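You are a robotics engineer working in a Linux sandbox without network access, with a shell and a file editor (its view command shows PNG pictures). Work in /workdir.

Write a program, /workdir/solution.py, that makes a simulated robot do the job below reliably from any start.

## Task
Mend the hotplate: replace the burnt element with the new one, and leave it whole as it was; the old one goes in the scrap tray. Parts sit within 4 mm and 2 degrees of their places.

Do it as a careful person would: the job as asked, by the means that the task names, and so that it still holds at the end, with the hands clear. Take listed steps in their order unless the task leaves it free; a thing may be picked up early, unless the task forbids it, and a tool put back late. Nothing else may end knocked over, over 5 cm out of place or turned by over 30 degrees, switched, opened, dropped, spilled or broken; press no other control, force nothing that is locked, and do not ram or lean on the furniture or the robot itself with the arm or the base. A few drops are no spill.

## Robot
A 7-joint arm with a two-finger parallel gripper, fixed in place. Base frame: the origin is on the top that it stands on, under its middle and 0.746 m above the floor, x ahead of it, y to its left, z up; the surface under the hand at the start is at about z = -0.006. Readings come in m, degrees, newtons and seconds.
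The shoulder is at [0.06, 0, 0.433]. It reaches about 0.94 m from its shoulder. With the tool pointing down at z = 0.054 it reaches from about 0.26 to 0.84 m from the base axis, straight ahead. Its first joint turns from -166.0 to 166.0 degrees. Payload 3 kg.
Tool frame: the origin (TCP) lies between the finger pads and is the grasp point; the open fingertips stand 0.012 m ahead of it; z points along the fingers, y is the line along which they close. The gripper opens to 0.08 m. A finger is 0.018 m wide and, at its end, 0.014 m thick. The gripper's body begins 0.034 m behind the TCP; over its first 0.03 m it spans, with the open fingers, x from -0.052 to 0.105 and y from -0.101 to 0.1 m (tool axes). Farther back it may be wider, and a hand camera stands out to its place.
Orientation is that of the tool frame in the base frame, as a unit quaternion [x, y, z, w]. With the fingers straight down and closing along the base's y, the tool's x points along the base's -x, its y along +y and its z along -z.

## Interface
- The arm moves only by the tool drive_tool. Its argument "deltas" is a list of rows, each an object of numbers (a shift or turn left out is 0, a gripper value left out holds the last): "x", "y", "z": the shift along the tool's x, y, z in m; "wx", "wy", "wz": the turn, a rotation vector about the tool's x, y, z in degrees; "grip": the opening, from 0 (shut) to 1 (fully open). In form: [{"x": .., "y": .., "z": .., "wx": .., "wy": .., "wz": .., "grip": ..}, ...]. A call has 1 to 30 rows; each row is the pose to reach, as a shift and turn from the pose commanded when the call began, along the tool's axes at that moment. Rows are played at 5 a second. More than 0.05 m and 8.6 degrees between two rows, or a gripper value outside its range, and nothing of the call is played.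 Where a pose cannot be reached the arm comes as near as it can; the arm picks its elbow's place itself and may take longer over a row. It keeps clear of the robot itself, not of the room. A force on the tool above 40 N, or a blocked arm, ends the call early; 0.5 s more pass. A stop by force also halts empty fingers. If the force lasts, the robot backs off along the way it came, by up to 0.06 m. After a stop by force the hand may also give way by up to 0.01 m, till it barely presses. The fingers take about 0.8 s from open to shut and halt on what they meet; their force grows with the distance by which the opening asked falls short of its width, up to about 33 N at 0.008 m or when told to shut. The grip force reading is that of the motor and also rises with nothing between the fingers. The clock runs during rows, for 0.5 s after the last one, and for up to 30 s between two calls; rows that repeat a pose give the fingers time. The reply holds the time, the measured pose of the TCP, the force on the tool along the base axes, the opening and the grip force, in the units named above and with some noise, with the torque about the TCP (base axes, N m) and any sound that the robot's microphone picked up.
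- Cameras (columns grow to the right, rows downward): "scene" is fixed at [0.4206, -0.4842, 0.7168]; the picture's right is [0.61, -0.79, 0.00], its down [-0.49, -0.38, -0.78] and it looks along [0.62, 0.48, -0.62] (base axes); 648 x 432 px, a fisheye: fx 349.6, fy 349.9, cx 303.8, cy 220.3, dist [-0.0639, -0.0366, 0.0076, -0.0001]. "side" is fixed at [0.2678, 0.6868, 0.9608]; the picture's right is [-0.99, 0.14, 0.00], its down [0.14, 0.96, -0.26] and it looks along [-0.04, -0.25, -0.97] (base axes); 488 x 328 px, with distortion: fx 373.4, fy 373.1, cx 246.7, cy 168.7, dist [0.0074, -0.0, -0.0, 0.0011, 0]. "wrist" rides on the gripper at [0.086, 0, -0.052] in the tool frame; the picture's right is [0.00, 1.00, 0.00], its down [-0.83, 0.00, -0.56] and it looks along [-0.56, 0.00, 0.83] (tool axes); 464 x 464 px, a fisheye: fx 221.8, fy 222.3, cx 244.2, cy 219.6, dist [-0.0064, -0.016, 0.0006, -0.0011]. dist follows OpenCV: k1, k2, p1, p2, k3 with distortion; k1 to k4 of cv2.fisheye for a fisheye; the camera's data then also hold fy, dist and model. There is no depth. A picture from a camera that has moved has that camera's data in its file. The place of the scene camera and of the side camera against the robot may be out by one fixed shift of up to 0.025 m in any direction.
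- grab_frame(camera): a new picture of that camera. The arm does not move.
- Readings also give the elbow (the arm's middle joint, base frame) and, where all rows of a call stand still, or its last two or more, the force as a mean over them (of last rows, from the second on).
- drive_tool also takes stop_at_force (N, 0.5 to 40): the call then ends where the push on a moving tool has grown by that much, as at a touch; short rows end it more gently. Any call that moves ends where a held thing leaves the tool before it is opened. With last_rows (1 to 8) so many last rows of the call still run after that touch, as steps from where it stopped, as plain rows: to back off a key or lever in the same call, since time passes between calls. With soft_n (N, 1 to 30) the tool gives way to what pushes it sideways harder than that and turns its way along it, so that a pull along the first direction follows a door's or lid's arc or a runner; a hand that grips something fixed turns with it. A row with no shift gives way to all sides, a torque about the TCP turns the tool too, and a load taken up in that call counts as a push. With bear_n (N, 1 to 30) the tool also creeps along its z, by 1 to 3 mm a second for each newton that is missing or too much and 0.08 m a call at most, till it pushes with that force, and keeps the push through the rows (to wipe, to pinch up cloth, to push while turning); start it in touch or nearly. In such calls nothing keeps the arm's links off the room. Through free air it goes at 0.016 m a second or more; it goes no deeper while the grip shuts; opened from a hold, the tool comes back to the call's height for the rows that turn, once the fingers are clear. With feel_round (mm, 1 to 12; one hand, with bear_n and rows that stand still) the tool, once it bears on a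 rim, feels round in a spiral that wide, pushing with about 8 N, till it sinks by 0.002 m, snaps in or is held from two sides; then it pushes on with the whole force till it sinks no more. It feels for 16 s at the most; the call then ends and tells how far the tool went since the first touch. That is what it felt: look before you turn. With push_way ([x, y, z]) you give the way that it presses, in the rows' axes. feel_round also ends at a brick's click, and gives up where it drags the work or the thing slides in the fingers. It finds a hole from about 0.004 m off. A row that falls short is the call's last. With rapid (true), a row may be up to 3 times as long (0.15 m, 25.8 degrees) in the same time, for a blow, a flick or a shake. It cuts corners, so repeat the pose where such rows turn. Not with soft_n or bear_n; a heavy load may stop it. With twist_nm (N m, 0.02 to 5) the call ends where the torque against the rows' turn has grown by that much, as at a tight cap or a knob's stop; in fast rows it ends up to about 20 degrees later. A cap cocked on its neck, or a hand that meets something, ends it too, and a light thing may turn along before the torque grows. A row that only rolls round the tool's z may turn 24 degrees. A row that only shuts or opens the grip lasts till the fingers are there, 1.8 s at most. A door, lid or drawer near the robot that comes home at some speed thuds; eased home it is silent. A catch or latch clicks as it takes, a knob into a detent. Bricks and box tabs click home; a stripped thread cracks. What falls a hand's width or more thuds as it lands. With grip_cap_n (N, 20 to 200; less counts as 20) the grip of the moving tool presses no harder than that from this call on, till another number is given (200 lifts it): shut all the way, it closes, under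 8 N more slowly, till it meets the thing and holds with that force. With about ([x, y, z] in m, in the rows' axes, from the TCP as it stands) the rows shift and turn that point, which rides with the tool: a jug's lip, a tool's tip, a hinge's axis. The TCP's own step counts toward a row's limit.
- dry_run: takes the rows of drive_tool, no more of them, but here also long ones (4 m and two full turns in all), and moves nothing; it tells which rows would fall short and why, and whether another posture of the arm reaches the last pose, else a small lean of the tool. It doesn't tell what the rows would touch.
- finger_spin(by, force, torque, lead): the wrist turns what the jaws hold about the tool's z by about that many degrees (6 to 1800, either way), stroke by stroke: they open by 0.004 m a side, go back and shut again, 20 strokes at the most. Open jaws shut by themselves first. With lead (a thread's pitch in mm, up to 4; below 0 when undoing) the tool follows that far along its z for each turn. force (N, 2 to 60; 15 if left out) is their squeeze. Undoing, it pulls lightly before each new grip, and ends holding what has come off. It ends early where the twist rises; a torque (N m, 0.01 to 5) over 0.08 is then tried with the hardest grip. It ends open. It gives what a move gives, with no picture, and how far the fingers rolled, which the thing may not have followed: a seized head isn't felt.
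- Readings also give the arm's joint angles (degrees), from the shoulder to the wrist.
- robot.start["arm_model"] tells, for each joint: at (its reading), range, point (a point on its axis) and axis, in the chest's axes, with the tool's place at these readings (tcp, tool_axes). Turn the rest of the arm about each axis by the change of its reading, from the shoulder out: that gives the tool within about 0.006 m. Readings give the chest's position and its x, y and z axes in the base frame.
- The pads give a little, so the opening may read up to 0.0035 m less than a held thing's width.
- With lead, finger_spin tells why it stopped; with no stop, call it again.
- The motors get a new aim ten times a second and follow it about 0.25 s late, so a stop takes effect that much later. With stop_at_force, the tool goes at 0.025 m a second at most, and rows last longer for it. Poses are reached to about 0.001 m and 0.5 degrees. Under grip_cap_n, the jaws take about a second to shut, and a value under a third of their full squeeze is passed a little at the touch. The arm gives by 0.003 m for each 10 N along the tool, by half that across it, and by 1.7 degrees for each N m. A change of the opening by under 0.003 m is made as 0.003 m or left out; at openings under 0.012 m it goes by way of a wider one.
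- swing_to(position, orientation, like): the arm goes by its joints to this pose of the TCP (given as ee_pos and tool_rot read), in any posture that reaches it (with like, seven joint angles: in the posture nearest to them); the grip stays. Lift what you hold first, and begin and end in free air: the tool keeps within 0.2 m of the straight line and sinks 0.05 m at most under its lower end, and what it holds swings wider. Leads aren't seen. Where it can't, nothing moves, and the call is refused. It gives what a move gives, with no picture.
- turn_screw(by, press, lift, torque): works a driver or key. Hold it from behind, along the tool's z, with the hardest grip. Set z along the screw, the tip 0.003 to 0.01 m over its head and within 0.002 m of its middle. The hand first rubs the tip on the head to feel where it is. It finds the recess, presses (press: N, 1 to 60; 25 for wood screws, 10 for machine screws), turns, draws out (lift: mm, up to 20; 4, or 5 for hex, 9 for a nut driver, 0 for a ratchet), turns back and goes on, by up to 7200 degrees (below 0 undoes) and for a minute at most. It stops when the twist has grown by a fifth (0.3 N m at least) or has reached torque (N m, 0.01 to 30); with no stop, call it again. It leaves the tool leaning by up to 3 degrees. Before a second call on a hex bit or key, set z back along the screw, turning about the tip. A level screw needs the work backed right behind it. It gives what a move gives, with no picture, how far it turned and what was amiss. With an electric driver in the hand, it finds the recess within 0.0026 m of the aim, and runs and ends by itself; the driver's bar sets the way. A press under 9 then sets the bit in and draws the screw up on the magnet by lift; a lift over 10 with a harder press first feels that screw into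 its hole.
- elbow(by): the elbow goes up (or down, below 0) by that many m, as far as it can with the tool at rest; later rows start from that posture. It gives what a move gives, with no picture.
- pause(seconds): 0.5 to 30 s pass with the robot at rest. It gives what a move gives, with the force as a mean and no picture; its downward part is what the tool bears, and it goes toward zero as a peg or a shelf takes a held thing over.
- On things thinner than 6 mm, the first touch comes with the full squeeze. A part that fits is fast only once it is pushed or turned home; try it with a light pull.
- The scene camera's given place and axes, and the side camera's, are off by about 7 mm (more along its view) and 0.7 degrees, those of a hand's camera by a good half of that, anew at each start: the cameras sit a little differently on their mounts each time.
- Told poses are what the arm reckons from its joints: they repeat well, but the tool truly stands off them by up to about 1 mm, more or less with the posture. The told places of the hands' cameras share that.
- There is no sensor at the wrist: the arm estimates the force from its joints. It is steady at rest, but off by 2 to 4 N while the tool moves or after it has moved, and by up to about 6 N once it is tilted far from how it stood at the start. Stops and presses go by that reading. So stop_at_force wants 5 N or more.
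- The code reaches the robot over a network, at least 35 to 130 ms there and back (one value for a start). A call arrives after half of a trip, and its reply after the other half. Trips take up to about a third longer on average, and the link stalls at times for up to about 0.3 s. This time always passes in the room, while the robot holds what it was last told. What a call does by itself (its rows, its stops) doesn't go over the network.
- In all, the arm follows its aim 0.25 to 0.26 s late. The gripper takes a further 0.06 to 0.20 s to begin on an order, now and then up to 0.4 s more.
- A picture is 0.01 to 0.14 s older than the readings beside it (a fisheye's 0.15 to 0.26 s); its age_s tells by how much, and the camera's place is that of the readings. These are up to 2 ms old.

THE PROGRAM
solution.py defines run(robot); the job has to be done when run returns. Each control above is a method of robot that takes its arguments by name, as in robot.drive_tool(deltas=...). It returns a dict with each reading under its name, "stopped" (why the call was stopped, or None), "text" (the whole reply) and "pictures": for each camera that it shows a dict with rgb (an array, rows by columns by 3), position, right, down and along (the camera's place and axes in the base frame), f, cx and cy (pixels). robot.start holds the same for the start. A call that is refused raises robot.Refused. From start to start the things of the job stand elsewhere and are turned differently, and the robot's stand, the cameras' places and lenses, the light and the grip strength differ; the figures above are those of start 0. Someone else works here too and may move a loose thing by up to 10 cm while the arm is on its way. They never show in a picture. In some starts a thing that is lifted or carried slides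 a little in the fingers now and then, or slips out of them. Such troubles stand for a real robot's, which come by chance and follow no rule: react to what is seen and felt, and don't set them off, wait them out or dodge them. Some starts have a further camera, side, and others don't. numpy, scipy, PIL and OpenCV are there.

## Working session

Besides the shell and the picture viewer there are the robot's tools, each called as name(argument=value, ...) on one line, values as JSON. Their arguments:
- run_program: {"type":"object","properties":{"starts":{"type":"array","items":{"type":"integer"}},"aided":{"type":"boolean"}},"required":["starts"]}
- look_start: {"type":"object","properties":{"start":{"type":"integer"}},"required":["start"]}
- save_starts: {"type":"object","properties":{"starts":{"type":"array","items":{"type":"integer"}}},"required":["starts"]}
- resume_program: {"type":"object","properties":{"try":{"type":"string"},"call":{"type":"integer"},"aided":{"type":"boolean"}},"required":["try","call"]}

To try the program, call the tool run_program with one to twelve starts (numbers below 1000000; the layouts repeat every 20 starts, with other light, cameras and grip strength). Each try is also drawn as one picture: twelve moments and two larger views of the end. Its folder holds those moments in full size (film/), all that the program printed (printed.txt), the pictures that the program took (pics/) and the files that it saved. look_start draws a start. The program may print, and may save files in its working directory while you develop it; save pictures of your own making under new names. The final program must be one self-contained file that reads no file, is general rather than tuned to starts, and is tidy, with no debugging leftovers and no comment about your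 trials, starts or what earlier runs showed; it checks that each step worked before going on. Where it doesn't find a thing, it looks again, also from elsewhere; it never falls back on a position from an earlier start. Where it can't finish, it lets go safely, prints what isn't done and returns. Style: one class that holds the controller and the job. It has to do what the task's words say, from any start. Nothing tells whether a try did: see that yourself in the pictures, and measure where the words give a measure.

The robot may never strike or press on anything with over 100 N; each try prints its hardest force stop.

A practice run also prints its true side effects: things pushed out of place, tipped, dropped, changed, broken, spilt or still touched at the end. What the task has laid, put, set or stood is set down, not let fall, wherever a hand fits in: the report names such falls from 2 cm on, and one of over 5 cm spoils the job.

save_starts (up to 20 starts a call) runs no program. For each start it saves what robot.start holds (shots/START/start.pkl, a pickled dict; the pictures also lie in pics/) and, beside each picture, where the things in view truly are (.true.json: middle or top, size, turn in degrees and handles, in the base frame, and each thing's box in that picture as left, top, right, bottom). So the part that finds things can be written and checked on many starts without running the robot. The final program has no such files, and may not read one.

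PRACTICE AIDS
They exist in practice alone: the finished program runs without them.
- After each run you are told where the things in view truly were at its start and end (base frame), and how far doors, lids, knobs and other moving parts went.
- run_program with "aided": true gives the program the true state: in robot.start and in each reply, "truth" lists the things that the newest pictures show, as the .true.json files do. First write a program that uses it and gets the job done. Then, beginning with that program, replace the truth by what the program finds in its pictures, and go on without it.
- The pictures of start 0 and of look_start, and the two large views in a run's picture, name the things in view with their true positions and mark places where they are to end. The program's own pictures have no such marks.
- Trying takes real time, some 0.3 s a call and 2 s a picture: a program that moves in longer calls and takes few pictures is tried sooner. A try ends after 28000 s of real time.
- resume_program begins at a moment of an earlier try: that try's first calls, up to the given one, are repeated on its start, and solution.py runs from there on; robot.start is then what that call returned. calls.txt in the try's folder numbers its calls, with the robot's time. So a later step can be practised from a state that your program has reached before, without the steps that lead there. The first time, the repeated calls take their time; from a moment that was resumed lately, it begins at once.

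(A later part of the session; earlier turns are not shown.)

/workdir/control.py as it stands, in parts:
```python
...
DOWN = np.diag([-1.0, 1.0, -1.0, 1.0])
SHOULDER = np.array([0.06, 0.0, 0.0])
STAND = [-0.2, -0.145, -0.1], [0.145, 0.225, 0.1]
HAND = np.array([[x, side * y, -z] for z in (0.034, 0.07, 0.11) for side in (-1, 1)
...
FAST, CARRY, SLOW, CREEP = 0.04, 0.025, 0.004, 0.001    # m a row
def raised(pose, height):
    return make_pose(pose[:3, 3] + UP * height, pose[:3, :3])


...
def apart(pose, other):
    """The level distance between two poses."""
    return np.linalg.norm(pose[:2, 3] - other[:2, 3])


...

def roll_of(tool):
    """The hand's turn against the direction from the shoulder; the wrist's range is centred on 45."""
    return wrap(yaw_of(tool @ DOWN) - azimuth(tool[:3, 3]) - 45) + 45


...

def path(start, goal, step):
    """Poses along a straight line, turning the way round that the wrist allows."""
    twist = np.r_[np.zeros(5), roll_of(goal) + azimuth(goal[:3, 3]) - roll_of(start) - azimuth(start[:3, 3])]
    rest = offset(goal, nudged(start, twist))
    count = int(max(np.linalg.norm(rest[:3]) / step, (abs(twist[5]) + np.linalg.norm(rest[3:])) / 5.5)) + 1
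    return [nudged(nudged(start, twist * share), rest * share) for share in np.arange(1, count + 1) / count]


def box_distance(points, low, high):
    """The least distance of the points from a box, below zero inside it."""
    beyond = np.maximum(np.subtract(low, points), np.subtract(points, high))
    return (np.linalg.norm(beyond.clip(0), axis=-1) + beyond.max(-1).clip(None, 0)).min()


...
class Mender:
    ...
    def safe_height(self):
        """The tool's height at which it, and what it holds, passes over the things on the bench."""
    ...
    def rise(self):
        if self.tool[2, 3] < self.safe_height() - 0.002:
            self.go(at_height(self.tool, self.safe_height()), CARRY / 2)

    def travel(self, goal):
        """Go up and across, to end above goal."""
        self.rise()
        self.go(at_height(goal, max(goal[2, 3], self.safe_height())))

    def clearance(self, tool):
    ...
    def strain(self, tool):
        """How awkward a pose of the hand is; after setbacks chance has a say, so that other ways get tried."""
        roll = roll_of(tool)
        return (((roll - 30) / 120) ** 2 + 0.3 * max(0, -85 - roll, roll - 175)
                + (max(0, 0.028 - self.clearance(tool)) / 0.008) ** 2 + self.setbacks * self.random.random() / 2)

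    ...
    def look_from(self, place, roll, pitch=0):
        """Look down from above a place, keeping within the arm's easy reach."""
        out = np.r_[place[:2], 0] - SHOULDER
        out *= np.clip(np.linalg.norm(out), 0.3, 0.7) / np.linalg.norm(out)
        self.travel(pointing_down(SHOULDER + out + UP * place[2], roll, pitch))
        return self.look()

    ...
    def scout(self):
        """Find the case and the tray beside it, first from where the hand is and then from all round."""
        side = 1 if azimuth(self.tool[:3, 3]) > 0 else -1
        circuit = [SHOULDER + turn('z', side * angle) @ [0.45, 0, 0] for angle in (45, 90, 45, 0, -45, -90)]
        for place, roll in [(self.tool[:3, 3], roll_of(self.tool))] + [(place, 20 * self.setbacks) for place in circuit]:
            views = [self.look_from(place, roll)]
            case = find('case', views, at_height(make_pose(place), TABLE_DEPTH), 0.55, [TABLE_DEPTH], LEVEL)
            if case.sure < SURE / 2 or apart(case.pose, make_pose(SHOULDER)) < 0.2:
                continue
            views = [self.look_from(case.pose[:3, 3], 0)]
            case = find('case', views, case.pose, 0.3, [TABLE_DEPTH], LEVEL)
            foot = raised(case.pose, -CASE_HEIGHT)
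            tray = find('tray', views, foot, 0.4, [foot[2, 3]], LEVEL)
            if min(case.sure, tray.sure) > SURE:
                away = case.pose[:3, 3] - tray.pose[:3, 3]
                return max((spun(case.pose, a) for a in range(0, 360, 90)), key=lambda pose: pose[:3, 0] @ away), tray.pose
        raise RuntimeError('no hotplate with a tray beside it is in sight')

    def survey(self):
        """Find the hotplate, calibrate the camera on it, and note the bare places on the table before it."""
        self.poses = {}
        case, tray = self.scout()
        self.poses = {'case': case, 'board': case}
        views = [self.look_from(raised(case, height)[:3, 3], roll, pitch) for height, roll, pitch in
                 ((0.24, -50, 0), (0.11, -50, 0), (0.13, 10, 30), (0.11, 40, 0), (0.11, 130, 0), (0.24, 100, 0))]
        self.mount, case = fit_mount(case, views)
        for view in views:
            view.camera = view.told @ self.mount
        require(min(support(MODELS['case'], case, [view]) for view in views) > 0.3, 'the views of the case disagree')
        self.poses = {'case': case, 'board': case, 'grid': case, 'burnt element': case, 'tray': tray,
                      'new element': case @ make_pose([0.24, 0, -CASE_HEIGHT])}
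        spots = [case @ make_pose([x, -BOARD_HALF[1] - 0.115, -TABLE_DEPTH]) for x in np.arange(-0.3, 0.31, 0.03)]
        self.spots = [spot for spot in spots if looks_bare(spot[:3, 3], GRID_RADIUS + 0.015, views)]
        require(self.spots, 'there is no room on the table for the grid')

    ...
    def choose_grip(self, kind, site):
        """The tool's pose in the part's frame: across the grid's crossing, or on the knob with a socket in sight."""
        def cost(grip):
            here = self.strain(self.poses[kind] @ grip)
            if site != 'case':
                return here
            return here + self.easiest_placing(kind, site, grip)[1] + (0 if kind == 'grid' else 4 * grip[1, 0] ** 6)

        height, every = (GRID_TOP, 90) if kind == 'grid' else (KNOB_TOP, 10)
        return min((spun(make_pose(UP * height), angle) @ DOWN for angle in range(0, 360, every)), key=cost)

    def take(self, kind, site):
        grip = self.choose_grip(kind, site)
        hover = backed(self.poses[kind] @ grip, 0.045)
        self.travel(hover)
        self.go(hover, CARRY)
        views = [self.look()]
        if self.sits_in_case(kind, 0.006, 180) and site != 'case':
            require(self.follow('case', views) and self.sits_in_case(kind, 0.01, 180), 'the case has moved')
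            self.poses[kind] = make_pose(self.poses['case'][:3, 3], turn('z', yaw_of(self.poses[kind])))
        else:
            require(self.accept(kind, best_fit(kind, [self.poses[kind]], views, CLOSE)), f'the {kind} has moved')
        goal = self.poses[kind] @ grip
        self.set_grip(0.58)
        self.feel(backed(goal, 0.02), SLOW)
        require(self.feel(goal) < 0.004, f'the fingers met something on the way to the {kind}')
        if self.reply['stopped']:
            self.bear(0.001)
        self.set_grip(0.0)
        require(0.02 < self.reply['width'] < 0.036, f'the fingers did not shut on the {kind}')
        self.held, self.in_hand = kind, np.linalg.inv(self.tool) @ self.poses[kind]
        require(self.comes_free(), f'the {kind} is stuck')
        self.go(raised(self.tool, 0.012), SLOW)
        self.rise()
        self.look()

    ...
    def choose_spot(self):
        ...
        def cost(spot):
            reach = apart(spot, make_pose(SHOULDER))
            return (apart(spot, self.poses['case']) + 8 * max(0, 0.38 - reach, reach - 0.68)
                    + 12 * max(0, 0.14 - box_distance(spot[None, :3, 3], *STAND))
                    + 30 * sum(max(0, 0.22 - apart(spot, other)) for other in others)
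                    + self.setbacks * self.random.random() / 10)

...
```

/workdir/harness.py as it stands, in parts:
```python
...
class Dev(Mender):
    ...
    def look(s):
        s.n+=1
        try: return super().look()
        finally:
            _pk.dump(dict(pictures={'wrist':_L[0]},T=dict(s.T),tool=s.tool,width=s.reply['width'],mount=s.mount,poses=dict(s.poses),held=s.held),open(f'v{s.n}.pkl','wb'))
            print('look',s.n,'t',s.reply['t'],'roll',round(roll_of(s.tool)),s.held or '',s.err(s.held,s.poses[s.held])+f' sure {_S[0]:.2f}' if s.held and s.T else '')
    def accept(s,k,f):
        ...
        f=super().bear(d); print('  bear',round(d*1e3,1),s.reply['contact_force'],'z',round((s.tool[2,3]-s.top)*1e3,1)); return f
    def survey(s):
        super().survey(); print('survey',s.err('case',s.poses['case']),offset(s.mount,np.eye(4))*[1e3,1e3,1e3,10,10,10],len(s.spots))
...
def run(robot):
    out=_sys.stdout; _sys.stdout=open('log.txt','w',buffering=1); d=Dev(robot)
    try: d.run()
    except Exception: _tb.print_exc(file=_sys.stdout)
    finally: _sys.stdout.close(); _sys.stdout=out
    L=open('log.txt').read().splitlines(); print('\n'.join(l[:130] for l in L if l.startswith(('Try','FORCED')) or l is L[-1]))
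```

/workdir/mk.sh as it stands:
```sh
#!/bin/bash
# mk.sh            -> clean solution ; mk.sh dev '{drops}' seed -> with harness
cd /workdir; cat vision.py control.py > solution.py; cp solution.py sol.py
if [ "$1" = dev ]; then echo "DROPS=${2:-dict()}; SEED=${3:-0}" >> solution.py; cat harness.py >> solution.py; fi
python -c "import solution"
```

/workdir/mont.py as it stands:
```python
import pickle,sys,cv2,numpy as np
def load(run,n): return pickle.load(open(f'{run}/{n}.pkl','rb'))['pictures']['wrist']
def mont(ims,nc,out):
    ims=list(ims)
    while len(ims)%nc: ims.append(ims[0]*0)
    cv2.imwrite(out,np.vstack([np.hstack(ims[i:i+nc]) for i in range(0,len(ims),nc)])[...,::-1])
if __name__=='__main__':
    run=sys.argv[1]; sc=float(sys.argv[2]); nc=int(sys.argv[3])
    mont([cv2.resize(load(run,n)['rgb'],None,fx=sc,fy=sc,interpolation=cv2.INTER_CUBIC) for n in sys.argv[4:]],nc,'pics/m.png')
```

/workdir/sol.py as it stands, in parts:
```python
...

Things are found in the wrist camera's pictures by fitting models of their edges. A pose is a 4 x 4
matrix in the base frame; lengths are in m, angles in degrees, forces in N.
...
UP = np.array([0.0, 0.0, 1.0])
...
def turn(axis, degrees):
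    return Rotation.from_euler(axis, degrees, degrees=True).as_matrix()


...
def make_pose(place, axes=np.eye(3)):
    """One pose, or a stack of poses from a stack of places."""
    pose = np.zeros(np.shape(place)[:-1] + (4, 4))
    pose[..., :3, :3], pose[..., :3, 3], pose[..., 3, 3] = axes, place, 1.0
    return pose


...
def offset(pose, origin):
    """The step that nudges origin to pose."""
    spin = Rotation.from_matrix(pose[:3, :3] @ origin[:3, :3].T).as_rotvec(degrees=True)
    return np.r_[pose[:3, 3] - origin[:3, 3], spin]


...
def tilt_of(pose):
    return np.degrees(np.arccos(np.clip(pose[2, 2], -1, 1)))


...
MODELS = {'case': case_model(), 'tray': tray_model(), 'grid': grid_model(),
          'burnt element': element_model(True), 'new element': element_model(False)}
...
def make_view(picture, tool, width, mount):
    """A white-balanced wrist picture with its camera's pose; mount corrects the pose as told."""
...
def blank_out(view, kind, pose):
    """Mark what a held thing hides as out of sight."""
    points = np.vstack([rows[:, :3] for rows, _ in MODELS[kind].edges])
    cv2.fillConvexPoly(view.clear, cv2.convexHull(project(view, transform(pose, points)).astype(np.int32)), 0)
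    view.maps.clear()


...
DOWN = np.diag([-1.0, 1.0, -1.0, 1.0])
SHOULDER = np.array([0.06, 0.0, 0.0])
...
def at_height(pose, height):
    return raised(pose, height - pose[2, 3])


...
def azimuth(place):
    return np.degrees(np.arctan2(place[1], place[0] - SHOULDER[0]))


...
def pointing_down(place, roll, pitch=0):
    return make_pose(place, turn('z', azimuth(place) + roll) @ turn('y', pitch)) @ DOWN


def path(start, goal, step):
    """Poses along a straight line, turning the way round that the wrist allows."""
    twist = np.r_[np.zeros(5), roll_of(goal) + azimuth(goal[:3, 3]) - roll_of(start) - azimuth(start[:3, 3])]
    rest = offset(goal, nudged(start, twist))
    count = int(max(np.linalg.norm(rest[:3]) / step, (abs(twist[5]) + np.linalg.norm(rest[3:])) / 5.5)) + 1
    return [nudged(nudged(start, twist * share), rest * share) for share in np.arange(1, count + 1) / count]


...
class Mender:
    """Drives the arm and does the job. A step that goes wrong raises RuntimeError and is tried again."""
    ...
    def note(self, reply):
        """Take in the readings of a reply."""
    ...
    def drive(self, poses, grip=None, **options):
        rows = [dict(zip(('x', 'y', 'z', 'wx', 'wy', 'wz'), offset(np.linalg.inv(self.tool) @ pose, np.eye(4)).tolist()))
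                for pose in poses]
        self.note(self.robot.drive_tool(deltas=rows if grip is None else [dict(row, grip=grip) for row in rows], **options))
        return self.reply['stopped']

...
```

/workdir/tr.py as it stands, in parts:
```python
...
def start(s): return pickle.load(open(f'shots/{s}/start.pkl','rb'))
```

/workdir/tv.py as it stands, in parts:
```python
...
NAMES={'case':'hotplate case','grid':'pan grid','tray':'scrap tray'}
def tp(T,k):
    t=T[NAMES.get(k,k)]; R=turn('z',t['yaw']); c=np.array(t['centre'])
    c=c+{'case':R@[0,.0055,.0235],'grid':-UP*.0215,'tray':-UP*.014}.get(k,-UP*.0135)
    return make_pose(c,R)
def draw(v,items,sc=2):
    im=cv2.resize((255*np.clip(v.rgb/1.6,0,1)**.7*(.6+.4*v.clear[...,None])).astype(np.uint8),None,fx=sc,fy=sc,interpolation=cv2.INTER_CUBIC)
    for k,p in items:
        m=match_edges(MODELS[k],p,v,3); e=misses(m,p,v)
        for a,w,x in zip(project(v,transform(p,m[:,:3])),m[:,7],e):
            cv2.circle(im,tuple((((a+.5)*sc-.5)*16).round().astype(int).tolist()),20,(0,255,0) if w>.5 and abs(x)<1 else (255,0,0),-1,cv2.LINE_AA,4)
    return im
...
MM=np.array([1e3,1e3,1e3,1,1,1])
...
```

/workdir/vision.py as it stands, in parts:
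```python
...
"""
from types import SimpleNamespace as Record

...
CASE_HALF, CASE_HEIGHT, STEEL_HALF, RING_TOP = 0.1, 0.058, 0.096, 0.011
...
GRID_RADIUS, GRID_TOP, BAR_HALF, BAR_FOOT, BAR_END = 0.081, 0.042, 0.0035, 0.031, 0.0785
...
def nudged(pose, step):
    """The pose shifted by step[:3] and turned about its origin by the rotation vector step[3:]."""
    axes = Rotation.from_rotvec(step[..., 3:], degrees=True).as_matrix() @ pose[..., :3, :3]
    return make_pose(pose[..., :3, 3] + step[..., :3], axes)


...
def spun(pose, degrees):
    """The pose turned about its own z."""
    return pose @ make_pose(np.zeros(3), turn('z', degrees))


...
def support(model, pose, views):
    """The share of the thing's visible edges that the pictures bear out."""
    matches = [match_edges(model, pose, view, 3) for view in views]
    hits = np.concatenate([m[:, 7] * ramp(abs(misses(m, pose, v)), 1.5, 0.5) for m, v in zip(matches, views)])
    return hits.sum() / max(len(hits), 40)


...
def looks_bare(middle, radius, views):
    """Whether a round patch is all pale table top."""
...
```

```bash
cd /workdir && cat > x1.py <<'EOF'

def eased(tool,d):
    about=turn('z',azimuth(tool[:3,3]))
    for lean in np.arange(0,45,.25):
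        axes=about@turn('y',lean)@about.T@tool[:3,:3]
        wrist=tool[:3,3]-.207*axes[:,2]+.088*np.cross(about[:,1],axes[:,2])
        if np.linalg.norm(wrist-[.06,0,.433])>d: break
    return make_pose(tool[:3,3],axes)
def run(robot):
    m=Mender(robot); out=open('log.txt','w')
    def go(a,b,d):
        P=[eased(p,d) for p in path(a,b,.012)]
        for part in np.array_split(P,(len(P)+29)//30):
            s=m.drive(part)
            if s: print('   STOP',s[:80],file=out); break
        e=offset(P[-1],m.tool)
        print('  ',np.round(m.reply['joint angles']).astype(int),'lean',round(tilt_of(P[-1]@DOWN)),'short',round(np.linalg.norm(e[:3])*1e3),round(np.linalg.norm(e[3:])),file=out)
    m.go(pointing_down([.45,.2,.35],0)); m.go(pointing_down([.5,-.1,.3],0)); print(m.reply['joint angles'],file=out)
    u=turn('z',-15)[:,0]
    for r in (.25,.225,.2):
      for roll in (-50,0,70,170):
        try:
            home=pointing_down(SHOULDER+u*.45+UP*.25,roll)
            m.note(robot.swing_to(position=home[:3,3].tolist(),orientation=Rotation.from_matrix(home[:3,:3]).as_quat().tolist(),like=[-15,10,0,140,0,30,-roll]))
            print(r,roll,np.round(m.reply['joint angles']).astype(int),file=out)
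            a=pointing_down(SHOULDER+u*r+UP*.175,roll); b=at_height(a,.033)
            go(home,a,.23); go(a,b,.23); go(b,a,.23); go(a,home,.23)
        except Exception as e: print('EXC',str(e)[:200],file=out)
EOF
cat sol.py x1.py > solution.py
```

```text
(no output)
```

run_program(starts=[0], aided=true)

```text
start 0: the program ran to its end; ended at 223 s after 62 calls; force stops 0; side effects: none; picture: runs/014_start0/film.png
truly, at the start (base frame, m): pan grid middle [0.303, 0.447, 0.083], turned -95.0 degrees; new element middle [0.309, 0.215, 0.017], turned -81.0 degrees; burnt element middle [0.303, 0.447, 0.075], turned -95.0 degrees; hotplate scrap top [0.315, 0.682, 0.007], turned -95.0 degrees; hotplate case middle [0.298, 0.447, 0.038], turned -95.0 degrees; brown board middle [0.298, 0.447, -0.001], turned -95.0 degrees; scrap tray middle [0.315, 0.682, 0.017], turned -95.0 degrees; hotplate leaflet middle [0.563, 0.452, 0.127], turned -95.0 degrees
truly, at the end (base frame, m): pan grid middle [0.303, 0.447, 0.083], turned -95.0 degrees; new element middle [0.309, 0.215, 0.017], turned -81.0 degrees; burnt element middle [0.303, 0.447, 0.075], turned -95.0 degrees; hotplate scrap top [0.315, 0.682, 0.007], turned -95.0 degrees; seamer head middle [0.882, 0.087, 0.34], slid to 0.0 (shut 0.0, open 0.076)
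truly, parts that move: seamer head slides from 0 (shut) to 76 (open) mm: 0 at the start, 0 to 0 on the way, 0 at the end
```

```bash
cd /workdir && cat runs/014_start0/log.txt | cut -c1-220
```

```text
[35.3, -6.5, -48.8, 145.5, -7.2, 39.3, 5.6]
0.25 -50 [-12   2  -3 147   0  30  50]
   [-12  -4  -4 171   0  31  50] lean 18 short 2 1
   [-16  41   1 167   2 -28  48] lean 0 short 1 0
   [-11  -4  -5 171  -1  30  51] lean 18 short 1 0
   [-10   3  -4 147   0  31  50] lean 0 short 1 0
0.25 0 [-12   2  -3 147   0  30  -1]
   [-12  -4  -3 171  -1  31   1] lean 18 short 1 0
   [-17  41   3 167   4 -28  -3] lean 0 short 1 0
   [-10  -4  -5 171  -1  31   1] lean 18 short 1 0
   [-10   2  -5 147   0  30   0] lean 0 short 1 0
0.25 70 [-12   2  -3 147   0  31 -70]
   [-17  -4   2 171   0  31 -70] lean 18 short 1 0
   [-14  41  -2 167  -2 -28 -68] lean 0 short 1 0
   [-19  -4   4 171   0  30 -70] lean 18 short 0 0
   [-18   3   3 147   0  31 -70] lean 0 short 1 1
0.25 170 [ -20    2    5  147    0   30 -169]
   [ -19   -4    4  171    1   31 -171] lean 18 short 1 0
   [ -10   41   -6  167   -7  -28 -163] lean 0 short 1 0
   [ -26   -4   11  171    1   31 -171] lean 18 short 1 0
   [ -24    2    9  147    0   31 -170] lean 0 short 0 0
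0.225 -50 [-16   2   1 147   0  31  50]
   [-16  -4   1 171   0  37  50] lean 24 short 0 0
   [-16  43   2 170   3 -32  48] lean 0 short 1 1
   [-12  -5  -4 172   0  37  50] lean 24 short 2 1
   [-12   3  -4 146   0  31  50] lean 0 short 2 1
0.225 0 [-13   2  -2 147   0  30   0]
   [-12  -5  -2 171   0  37   0] lean 24 short 2 0
   [-16  43   1 170   2 -33  -1] lean 0 short 1 0
   [-13  -4  -2 171   0  37   0] lean 24 short 0 0
   [-12   2  -2 147   0  31   0] lean 0 short 1 0
0.225 70 [-14   2  -1 147   0  31 -70]
   [-13  -4  -2 171   0  37 -71] lean 24 short 1 0
   [-14  43  -1 170   0 -33 -70] lean 0 short 1 1
   [-18  -4   2 171   1  37 -70] lean 24 short 1 0
   [-17   2   2 146   0  31 -70] lean 0 short 2 0
0.225 170 [ -19    2    4  147    0   31 -170]
   [ -18   -4    3  171    0   37 -170] lean 24 short 0 0
   [ -11   43   -4  170   -6  -32 -164] lean 0 short 1 0
   [ -23   -5    9  171    2   37 -171] lean 24 short 1 0
   [ -22    3    7  146   -2   31 -169] lean 0 short 2 1
0.2 -50 [-14   2  -1 147   0  31  49]
   [-14  -4  -1 171   0  43  51] lean 30 short 1 0
   [-17  40   2 171   3 -24  47] lean 7 short 0 0
   [-10  -4  -5 171  -1  43  51] lean 30 short 1 0
   [-10   3  -5 147   1  31  49] lean 0 short 2 0
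0.2 0 [-12   2  -4 147   0  31   0]
   [-12  -4  -4 171  -1  43   0] lean 30 short 1 1
   [-18  40   3 171   5 -24  -4] lean 7 short 2 0
   [ -7  -4  -9 171  -1  43   1] lean 30 short 1 0
   [ -6   3  -8 147   1  31   0] lean 0 short 1 0
0.2 70 [ -9   2  -6 147   0  30 -71]
   [ -8  -4  -7 171   0  44 -69] lean 30 short 1 0
   [-18  40   4 171   7 -24 -76] lean 7 short 1 0
   [ -8  -4  -7 171  -1  43 -69] lean 30 short 1 0
   [ -7   2  -8 147   1  31 -71] lean 0 short 1 0
0.2 170 [ -10    2   -4  147    0   31 -170]
   [ -10   -4   -6  171   -1   43 -170] lean 30 short 1 0
   [ -17   40    3  171    4  -24 -174] lean 7 short 1 0
   [ -10   -4   -6  171   -1   43 -170] lean 30 short 2 0
   [  -8    3   -7  147    1   31 -171] lean 0 short 1 0
```

```bash
cd /workdir && python - <<'EOF'
s=open('x1.py').read()
s=s[:s.index("    m.go(pointing_down([.45")]+'''
    def el():
        t=m.reply['t']; a=m.tool; m.note(robot.elbow(by=.3)); print(' elbow',np.round(m.reply['joint angles']).astype(int),round(m.reply['t']-t,1),np.round(offset(m.tool,a)*[1e3,1e3,1e3,1,1,1],1),m.reply['stopped'],m.reply['text'][:100].replace('\\n',' | '),file=out)
    def P(az,r,z,roll): return pointing_down(SHOULDER+turn('z',az)[:,0]*r+UP*z,roll)
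    def to(*a): print(a,file=out); go(m.tool,P(*a),.225)
    el()
    to(30,.42,.3,0); to(-15,.42,.3,0); el(); el()
    to(-15,.3,.17,0); to(-15,.3,.1,0); to(-15,.3,.1,120); el()
    to(-15,.3,.17,120); to(-60,.3,.17,0); el(); to(-60,.3,.03,0); el(); to(-60,.3,.17,0); to(-15,.3,.17,80); to(-15,.3,.1,80); el(); to(-15,.3,.17,80); el()
    to(-60,.3,.17,0);to(-90,.3,.17,0); to(-90,.45,.17,0); el()
'''
open('x2.py','w').write(s)
EOF
cat sol.py x2.py > solution.py
```

```text
(no output)
```

run_program(starts=[0], aided=true)

```text
start 0: the program ran to its end; ended at 67 s after 25 calls; force stops 0; side effects: none; picture: runs/015_start0/film.png
truly, at the start (base frame, m): pan grid middle [0.303, 0.447, 0.083], turned -95.0 degrees; new element middle [0.309, 0.215, 0.017], turned -81.0 degrees; burnt element middle [0.303, 0.447, 0.075], turned -95.0 degrees; hotplate scrap top [0.315, 0.682, 0.007], turned -95.0 degrees; hotplate case middle [0.298, 0.447, 0.038], turned -95.0 degrees; brown board middle [0.298, 0.447, -0.001], turned -95.0 degrees; scrap tray middle [0.315, 0.682, 0.017], turned -95.0 degrees; hotplate leaflet middle [0.563, 0.452, 0.127], turned -95.0 degrees
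truly, at the end (base frame, m): pan grid middle [0.303, 0.447, 0.083], turned -95.0 degrees; new element middle [0.309, 0.215, 0.017], turned -81.0 degrees; burnt element middle [0.303, 0.447, 0.075], turned -95.0 degrees; hotplate scrap top [0.315, 0.682, 0.007], turned -95.0 degrees
```

```bash
cd /workdir && cat runs/015_start0/log.txt | cut -c1-200
```

```text
 elbow [ 72 -12   0 158   0  34  72] 0.9 [0. 0. 0. 0. 0. 0.] None t: 0.9 | ee_pos: [0.1778, 0.3702, 0.2808] | tool_rot: [0.0, 1.0, 0.0, 0.0] | contact_force: [-0.1, 0.0, 0.
(30, 0.42, 0.3, 0)
   [ 55 -10 -26 151  -7  39   5] lean 0 short 1 0
(-15, 0.42, 0.3, 0)
   [ 31 -13 -47 151 -15  39  11] lean 0 short 2 1
 elbow [ -8  -9  -7 151  -2  38   1] 1.7 [ 0.2 -0.1  0.  -0.1  0.  -0. ] None t: 14.1 | ee_pos: [0.4676, -0.108, 0.3001] | tool_rot: [0.126, 0.992, -0.002, 0.001] | contact_force: [-1.
 elbow [ -8  -9  -7 151  -2  38   1] 0.9 [0.  0.1 0.1 0.  0.  0. ] None t: 15.0 | ee_pos: [0.4676, -0.1079, 0.3002] | tool_rot: [0.126, 0.992, -0.002, 0.001] | contact_force: [-1
(-15, 0.3, 0.17, 0)
   [ -7   0  -7 172   3  10  -2] lean 2 short 1 1
(-15, 0.3, 0.1, 0)
   [-17  21   4 168  10  -9  -8] lean 0 short 1 0
(-15, 0.3, 0.1, 120)
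   [ -8  22 -17 165 -43  -9 -86] lean 0 short 0 0
 elbow [ -8  22 -17 165 -43  -9 -86] 0.8 [-0.1  0.  -0.1 -0.1  0.1 -0. ] None t: 26.1 | ee_pos: [0.3494, -0.0776, 0.0998] | tool_rot: [0.795, -0.607, 0.001, 0.003] | contact_force: [-1
(-15, 0.3, 0.17, 120)
   [ -54    0   38  172   -1   10 -119] lean 2 short 1 0
(-60, 0.3, 0.17, 0)
   [-74   0  14 172   0  10   0] lean 2 short 0 0
 elbow [-74   0  14 172   0  10  -1] 0.9 [ 0.1 -0.1  0.   0.   0.   0. ] None t: 36.1 | ee_pos: [0.21, -0.2598, 0.17] | tool_rot: [0.498, 0.867, 0.009, -0.015] | contact_force: [0.1, 0
(-60, 0.3, 0.03, 0)
   [-51  40 -14 159 -26 -20  24] lean 0 short 1 0
 elbow [-51  40 -14 159 -26 -20  24] 0.8 [ 0.   0.2  0.2  0.  -0.   0.1] None t: 39.9 | ee_pos: [0.2094, -0.2597, 0.0307] | tool_rot: [0.5, 0.866, 0.001, -0.002] | contact_force: [-0.4
(-60, 0.3, 0.17, 0)
   [-87   0  27 172  -2  10   1] lean 2 short 1 0
(-15, 0.3, 0.17, 80)
   [-56   0  41 172  -2  10 -79] lean 2 short 1 0
(-15, 0.3, 0.1, 80)
   [-14  24 -16 159 -75  -7 -19] lean 0 short 1 0
 elbow [-10  23 -16 164 -49  -9 -41] 1.5 [-0.2  0.2 -0.2  0.   0.   0. ] None t: 51.5 | ee_pos: [0.3502, -0.0774, 0.0994] | tool_rot: [-0.537, 0.843, 0.002, 0.003] | contact_force: [-0
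(-15, 0.3, 0.17, 80)
   [-55   0  39 172  -2  10 -78] lean 2 short 0 0
 elbow [-55   0  39 172  -3  10 -78] 0.8 [-0.1  0.1  0.   0.   0.   0. ] None t: 54.2 | ee_pos: [0.3496, -0.0778, 0.17] | tool_rot: [-0.537, 0.843, 0.013, -0.014] | contact_force: [-1.
(-60, 0.3, 0.17, 0)
   [-75   0  16 172   1  10  -1] lean 2 short 1 0
(-90, 0.3, 0.17, 0)
   [-89   0  -2 172  -2  10   1] lean 2 short 1 0
(-90, 0.45, 0.17, 0)
   [-91  15   1 146   0  19   0] lean 0 short 0 0
 elbow [-91  15   1 146   0  19   0] 0.8 [ 0.4  0.1  0.3 -0.2  0.   0. ] None t: 67.0 | ee_pos: [0.0608, -0.4502, 0.1703] | tool_rot: [0.707, 0.707, 0.001, -0.001] | contact_force: [-0
```

```bash
cd /workdir && cat > tw.py <<'EOF'
from sol import *
import pickle,glob,os,time,sys
from tv import tp,draw,MM,NAMES
from mont import mont
np.set_printoptions(precision=1,suppress=True,linewidth=200)
def ld(r,n,blank=True):
    if '/' not in r: r='runs/'+r.replace('_','_start')
    d=pickle.load(open(f'{r}/v{n}.pkl','rb')); v=make_view(d['pictures']['wrist'],d['tool'],d['width'],d['mount'])
    if d['held'] and blank: blank_out(v,d['held'],d['poses'][d['held']])
    v.T,v.poses,v.held,v.tool=d['T'],d['poses'],d['held'],d['tool']; return v
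def K(k): return [x for x in MODELS if x[0]==k][0]
if __name__=='__main__':
    ims=[]
    for a in sys.argv[1:]:
        r,n,k=a.split(':'); v=ld(r,n)
        ims.append(draw(v,[(K(c.lower()),tp(v.T,K(c)) if c.islower() else v.poses[K(c.lower())]) for c in k],1.4))
    mont(ims,min(3,len(ims)),'pics/m.png')
EOF
python tw.py 012_4:27:c 012_4:28:c 012_15:28:c
```

```text
(no output)
```

View /workdir/pics/m.png

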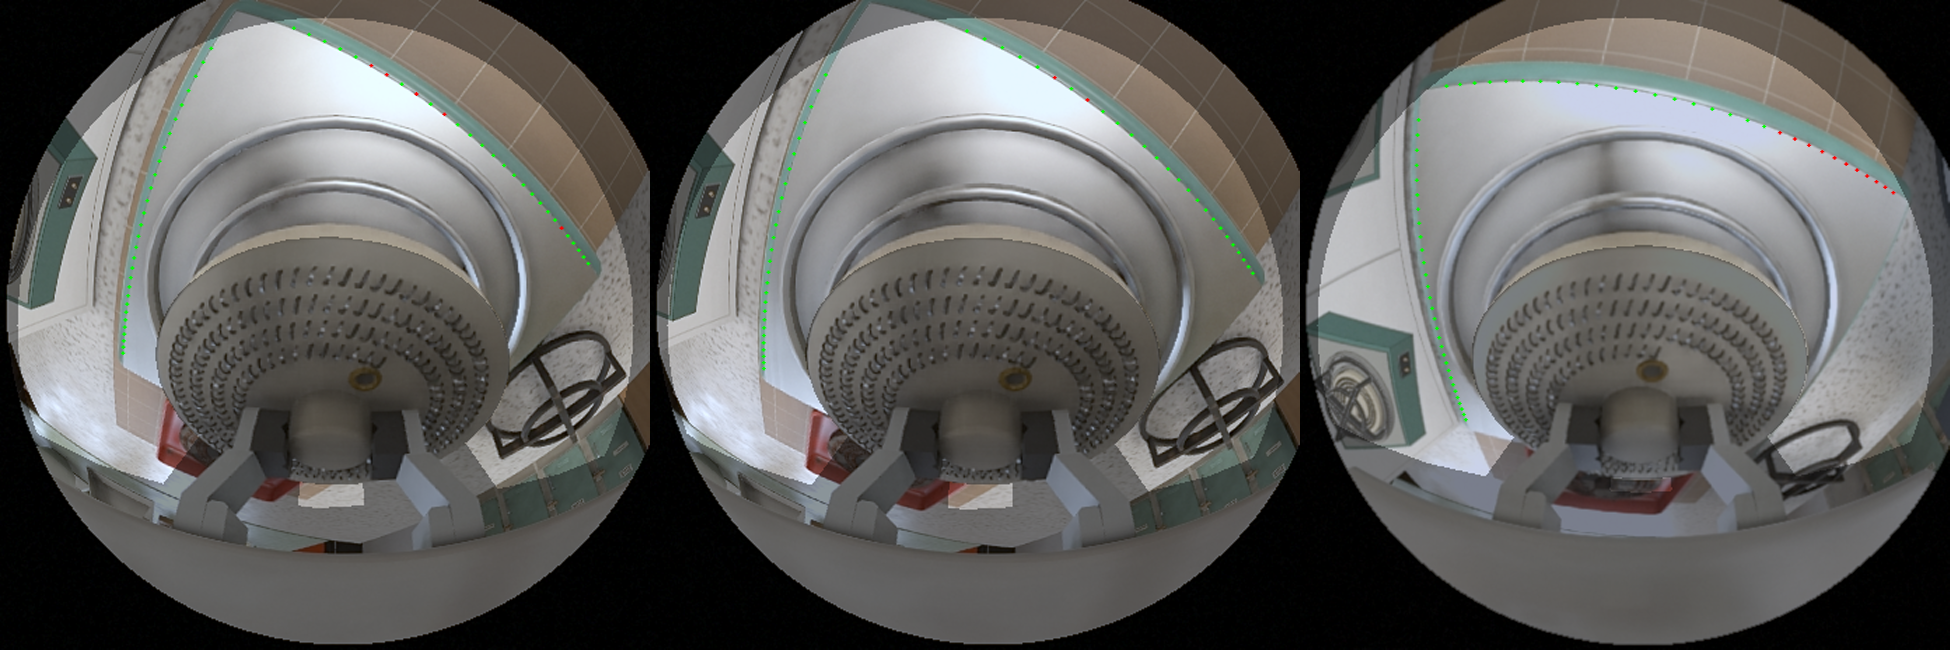

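```bash
cd /workdir && python - <<'EOF'
def sub(f,a,b):
    s=open(f).read(); assert s.count(a)==1,(a,s.count(a)); open(f,'w').write(s.replace(a,b))
open('ed.py','w').write('''def sub(f,a,b):
    s=open(f).read(); assert s.count(a)==1,(a,s.count(a)); open(f,'w').write(s.replace(a,b))
V,C,H='vision.py','control.py','harness.py'
''')
V,C,H='vision.py','control.py','harness.py'
sub(V,"max(len(hits), 40)","max(len(hits), 20 + 25 * len(views))")
sub(C,"SHOULDER = np.array([0.06, 0.0, 0.0])\n","""SHOULDER, SHOULDER_HEIGHT = np.array([0.06, 0.0, 0.0]), 0.433
WRIST_BACK, WRIST_ASIDE, LEAST_STRETCH = 0.207, 0.088, 0.224
""")
sub(C,'''def path(start, goal, step):
    """Poses along a straight line, turning the way round that the wrist allows."""
    twist = np.r_[np.zeros(5), roll_of(goal) + azimuth(goal[:3, 3]) - roll_of(start) - azimuth(start[:3, 3])]
    rest = offset(goal, nudged(start, twist))
    count = int(max(np.linalg.norm(rest[:3]) / step, (abs(twist[5]) + np.linalg.norm(rest[3:])) / 5.5)) + 1
    return [nudged(nudged(start, twist * share), rest * share) for share in np.arange(1, count + 1) / count]
''','''def kept_between(pose, nearest, farthest):
    """The pose, shifted toward or away from the shoulder until its reach is within these bounds."""
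    change = np.clip(reach_of(pose), nearest, farthest) - reach_of(pose)
    return make_pose(turn('z', azimuth(pose[:3, 3])) @ [change, 0, 0]) @ pose


def leaned(tool):
    """The tool, with its wrist leaned outward as far as needed where the elbow could not fold enough."""
    across = turn('z', azimuth(tool[:3, 3]))[:, 1]
    poses = nudged(tool, np.arange(0, 45, 0.25)[:, None] * np.r_[0, 0, 0, across])
    wrists = poses[:, :3, 3] - WRIST_BACK * poses[:, :3, 2] + WRIST_ASIDE * np.cross(across, poses[:, :3, 2])
    stretch = np.linalg.norm(wrists - SHOULDER - UP * SHOULDER_HEIGHT, axis=1)
    return poses[np.minimum(stretch, LEAST_STRETCH).argmax()]


def path(start, goal, step):
    """Poses along a straight line, or one that skirts the base, turning the way round that the wrist allows."""
    twist = np.r_[np.zeros(5), roll_of(goal) + azimuth(goal[:3, 3]) - roll_of(start) - azimuth(start[:3, 3])]
    rest = offset(goal, nudged(start, twist))
    nearest = min(reach_of(start), reach_of(goal), 0.3)
    count = int(np.linalg.norm(rest[:3]) / step) + 1
    while True:
        poses = [leaned(kept_between(nudged(nudged(start, twist * share), rest * share), nearest, np.inf))
                 for share in np.arange(count + 1) / count]
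        sharpest = max(np.linalg.norm(offset(a, b)[3:]) for a, b in zip(poses, poses[1:]))
        if sharpest < 6 or count > 200:
            return poses[1:]
        count = int(count * sharpest / 5.5) + 1
''')
sub(C,'''def roll_of(tool):''','''def reach_of(pose):
    return apart(pose, make_pose(SHOULDER))


def roll_of(tool):''')
sub(C,'''        if self.tool[2, 3] < self.safe_height() - 0.002:
            self.go(at_height(self.tool, self.safe_height()), CARRY / 2)
''','''        for _ in range(3):
            if self.tool[2, 3] < self.safe_height() - 0.004:
                self.go(at_height(self.tool, self.safe_height()), CARRY / 2)
''')
sub(C,'''        self.go(at_height(goal, max(goal[2, 3], self.safe_height())))
''','''        above = at_height(goal, max(goal[2, 3], self.safe_height()))
        self.go(above)
        if abs(self.reply['joint angles'][2]) > 40:
            self.go(raised(above, 0.05))
            self.untwist()
            self.go(above)

    def untwist(self):
        """Bring the elbow back in line with the hand, before the shoulder can flip over."""
        joints, place = self.reply['joint angles'], self.reply['ee_pos']
        in_line = [float(azimuth(place)), joints[1], 0, joints[3], 0, joints[5], -float(roll_of(self.tool))]
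        with suppress(self.robot.Refused):
            self.note(self.robot.swing_to(position=place, orientation=self.reply['tool_rot'], like=in_line))
''')
sub(V,"from types","from contextlib import suppress\nfrom types")
sub(C,'''        out = np.r_[place[:2], 0] - SHOULDER
        out *= np.clip(np.linalg.norm(out), 0.3, 0.7) / np.linalg.norm(out)
        self.travel(pointing_down(SHOULDER + out + UP * place[2], roll, pitch))
''','''        self.travel(kept_between(pointing_down(place, roll, pitch), 0.29, 0.7))
''')
sub(C,"apart(case.pose, make_pose(SHOULDER)) < 0.2","reach_of(case.pose) < 0.2")
sub(C,'''        self.spots = [spot for spot in spots if looks_bare(spot[:3, 3], GRID_RADIUS + 0.015, views)]
''','''        self.spots = [spot for spot in spots if box_distance(spot[None, :3, 3], *STAND) > GRID_RADIUS + 0.02
                      and 0.22 < reach_of(spot) < 0.76 and looks_bare(spot[:3, 3], GRID_RADIUS + 0.015, views)]
''')
sub(C,'''            reach = apart(spot, make_pose(SHOULDER))
            return (apart(spot, self.poses['case']) + 8 * max(0, 0.38 - reach, reach - 0.68)''','''            return (apart(spot, self.poses['case']) + 8 * max(0, 0.38 - reach_of(spot), reach_of(spot) - 0.68)''')
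sub(C,'''            here = self.strain(self.poses[kind] @ grip)
''','''            here = self.strain(self.poses[kind] @ grip) + (grip[2, 1] / 0.03) ** 2
''')
sub(C,'''        return min((spun(make_pose(UP * height), angle) @ DOWN for angle in range(0, 360, every)), key=cost)
''','''        tools = [leaned(spun(self.poses[kind], a) @ make_pose(UP * height) @ DOWN) for a in range(0, 360, every)]
        return min((np.linalg.inv(self.poses[kind]) @ tool for tool in tools), key=cost)
''')
sub(C,'''        goal = self.poses[kind] @ grip
''','''            if self.top - self.poses[kind][2, 3] > CASE_HEIGHT - 0.003 and tilt_of(self.poses[kind]) < 3:
                self.spots.append(make_pose(self.poses[kind][:3, 3]))
        goal = self.poses[kind] @ grip
''')
sub(H,"'roll',round(roll_of(s.tool)),","'roll',round(roll_of(s.tool)),'j35',round(s.reply['joint angles'][2]),round(s.reply['joint angles'][4]),")
sub(H,"    def survey(s):","""    def untwist(s):
        j=s.reply['joint angles']; super().untwist(); print('  UNTWIST',j,s.reply['joint angles'],s.held)
    def go(s,g,step=None):
        try: super().go(g,step)
        except RuntimeError: print('  go failed',g[:3,3]*1e3,s.reply['ee_pos'],s.reply['joint angles'],s.reply.get('fell short')); raise
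    def survey(s):""")
sub(H,"print('\\n'.join(l[:130] for l in L if l.startswith(('Try','FORCED')) or l is L[-1]))","print('\\n'.join(f'{k} x{len(list(g))}' for k,g in __import__('itertools').groupby(l[:130] for l in L if l.startswith(('Try','FORCED')) or l is L[-1])))")
EOF
./mk.sh dev
```

```text
(no output)
```

run_program(starts=[15,19,4,5], aided=true)

```text
start 15: the program ran to its end; ended at 340 s after 200 calls; force stops 0; side effects: none; picture: runs/016_start15/film.png
truly, at the start (base frame, m): pan grid middle [0.358, -0.012, 0.084], turned -129.0 degrees; new element middle [0.212, -0.268, 0.018], turned 101.0 degrees; burnt element middle [0.358, -0.012, 0.076], turned -129.0 degrees; hotplate scrap top [0.497, 0.178, 0.009], turned -129.0 degrees; hotplate leaflet middle [0.557, -0.171, 0.128], turned -129.0 degrees; seamer head middle [0.643, -0.631, 0.341], slid to 0.0 (shut 0.0, open 0.076); gherkin middle [0.773, -0.248, 0.165], turned 41.0 degrees; gherkin middle [0.79, -0.273, 0.166], turned 81.0 degrees; seaming roller middle [0.694, -0.653, 0.319], turned to 0.0 degrees (shut 0.0, open 360.0); open gherkin jar middle [0.793, -0.252, 0.175], turned -39.0 degrees; gherkin middle [0.797, -0.232, 0.163], turned 1.0 degrees; hotplate case middle [0.354, -0.008, 0.039], turned -129.0 degrees
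truly, at the end (base frame, m): pan grid middle [0.358, -0.013, 0.084], turned -129.0 degrees; new element middle [0.358, -0.012, 0.076], turned -128.0 degrees; burnt element middle [0.497, 0.177, 0.022], turned -84.0 degrees; hotplate scrap top [0.497, 0.178, 0.009], turned -129.0 degrees; hotplate case middle [0.353, -0.009, 0.039], turned -129.0 degrees; brown board middle [0.354, -0.009, 0.0], turned -129.0 degrees; hotplate leaflet middle [0.557, -0.171, 0.128], turned -129.0 degrees; scrap tray middle [0.497, 0.178, 0.019], turned -129.0 degrees
truly, parts that move: seamer head slides from 0 (shut) to 76 (open) mm: 0 at the start, 0 to 0 on the way, 0 at the end; seaming roller turns from 0 (shut) to 360 (open) degrees: 0 at the start, 0 to 0 on the way, 0 at the end
Trying to put the grid back: the grid has moved x1
The hotplate is mended. x1

start 19: the program ran to its end; ended at 297 s after 191 calls; force stops 0; side effects: none; picture: runs/016_start19/film.png
truly, at the start (base frame, m): pan grid middle [0.447, 0.157, 0.086], turned -122.0 degrees; new element middle [0.283, 0.027, 0.02], turned -48.0 degrees; burnt element middle [0.447, 0.157, 0.078], turned -122.0 degrees; hotplate scrap top [0.562, 0.362, 0.011], turned -122.0 degrees; hotplate case middle [0.442, 0.16, 0.041], turned -122.0 degrees; brown board middle [0.442, 0.159, 0.002], turned -122.0 degrees; scrap tray middle [0.562, 0.362, 0.021], turned -122.0 degrees
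truly, at the end (base frame, m): pan grid middle [0.446, 0.156, 0.086], turned -122.0 degrees; new element middle [0.446, 0.157, 0.078], turned -123.0 degrees; burnt element middle [0.562, 0.36, 0.024], turned -92.0 degrees; hotplate scrap top [0.562, 0.362, 0.011], turned -122.0 degrees; hotplate case middle [0.442, 0.16, 0.041], turned -122.0 degrees; brown board middle [0.442, 0.159, 0.002], turned -122.0 degrees; hotplate leaflet middle [0.671, 0.034, 0.13], turned -121.0 degrees; scrap tray middle [0.562, 0.362, 0.021], turned -122.0 degrees
Trying to fit the new element: the new element has moved x1
The hotplate is mended. x1

start 4: the program ran to its end; ended at 315 s after 200 calls; force stops 0; side effects: none; picture: runs/016_start4/film.png
truly, at the start (base frame, m): pan grid middle [0.547, 0.102, 0.079], turned -137.0 degrees; new element middle [0.401, -0.099, 0.013], turned 84.0 degrees; burnt element middle [0.547, 0.102, 0.071], turned -137.0 degrees; hotplate scrap top [0.711, 0.27, 0.004], turned -137.0 degrees; hotplate leaflet middle [0.676, -0.137, 0.123], turned -137.0 degrees; seamer head middle [0.742, -0.551, 0.336], slid to 0.0 (shut 0.0, open 0.076)
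truly, at the end (base frame, m): pan grid middle [0.547, 0.103, 0.079], turned -137.0 degrees; new element middle [0.547, 0.102, 0.071], turned -136.0 degrees; burnt element middle [0.712, 0.27, 0.017], turned -152.0 degrees; hotplate scrap top [0.712, 0.27, 0.004], turned -137.0 degrees; hotplate case middle [0.543, 0.106, 0.034], turned -137.0 degrees; brown board middle [0.543, 0.106, -0.005], turned -137.0 degrees; hotplate leaflet middle [0.676, -0.137, 0.123], turned -137.0 degrees; scrap tray middle [0.712, 0.27, 0.014], turned -137.0 degrees
truly, parts that move: seamer head slides from 0 (shut) to 76 (open) mm: 0 at the start, 0 to 0 on the way, 0 at the end
Trying to put the burnt element in the tray: the case has moved x1
The hotplate is mended. x1

start 5: the program ran to its end; ended at 309 s after 188 calls; force stops 0; side effects: none; picture: runs/016_start5/film.png
truly, at the start (base frame, m): pan grid middle [0.383, -0.364, 0.086], turned 166.0 degrees; new element middle [0.103, -0.285, 0.02], turned -102.0 degrees; burnt element middle [0.383, -0.364, 0.078], turned 166.0 degrees; hotplate scrap top [0.613, -0.413, 0.01], turned 166.0 degrees; hotplate case middle [0.384, -0.359, 0.041], turned 166.0 degrees; brown board middle [0.384, -0.36, 0.002], turned 166.0 degrees; scrap tray middle [0.613, -0.413, 0.02], turned 166.0 degrees
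truly, at the end (base frame, m): pan grid middle [0.382, -0.363, 0.086], turned 166.0 degrees; new element middle [0.383, -0.364, 0.078], turned 165.0 degrees; burnt element middle [0.613, -0.413, 0.024], turned -149.0 degrees; hotplate scrap top [0.613, -0.413, 0.01], turned 166.0 degrees; hotplate case middle [0.384, -0.359, 0.041], turned 166.0 degrees; brown board middle [0.384, -0.36, 0.002], turned 166.0 degrees; hotplate leaflet middle [0.32, -0.611, 0.13], turned 166.0 degrees; scrap tray middle [0.613, -0.413, 0.02], turned 166.0 degrees
The hotplate is mended. x1
```

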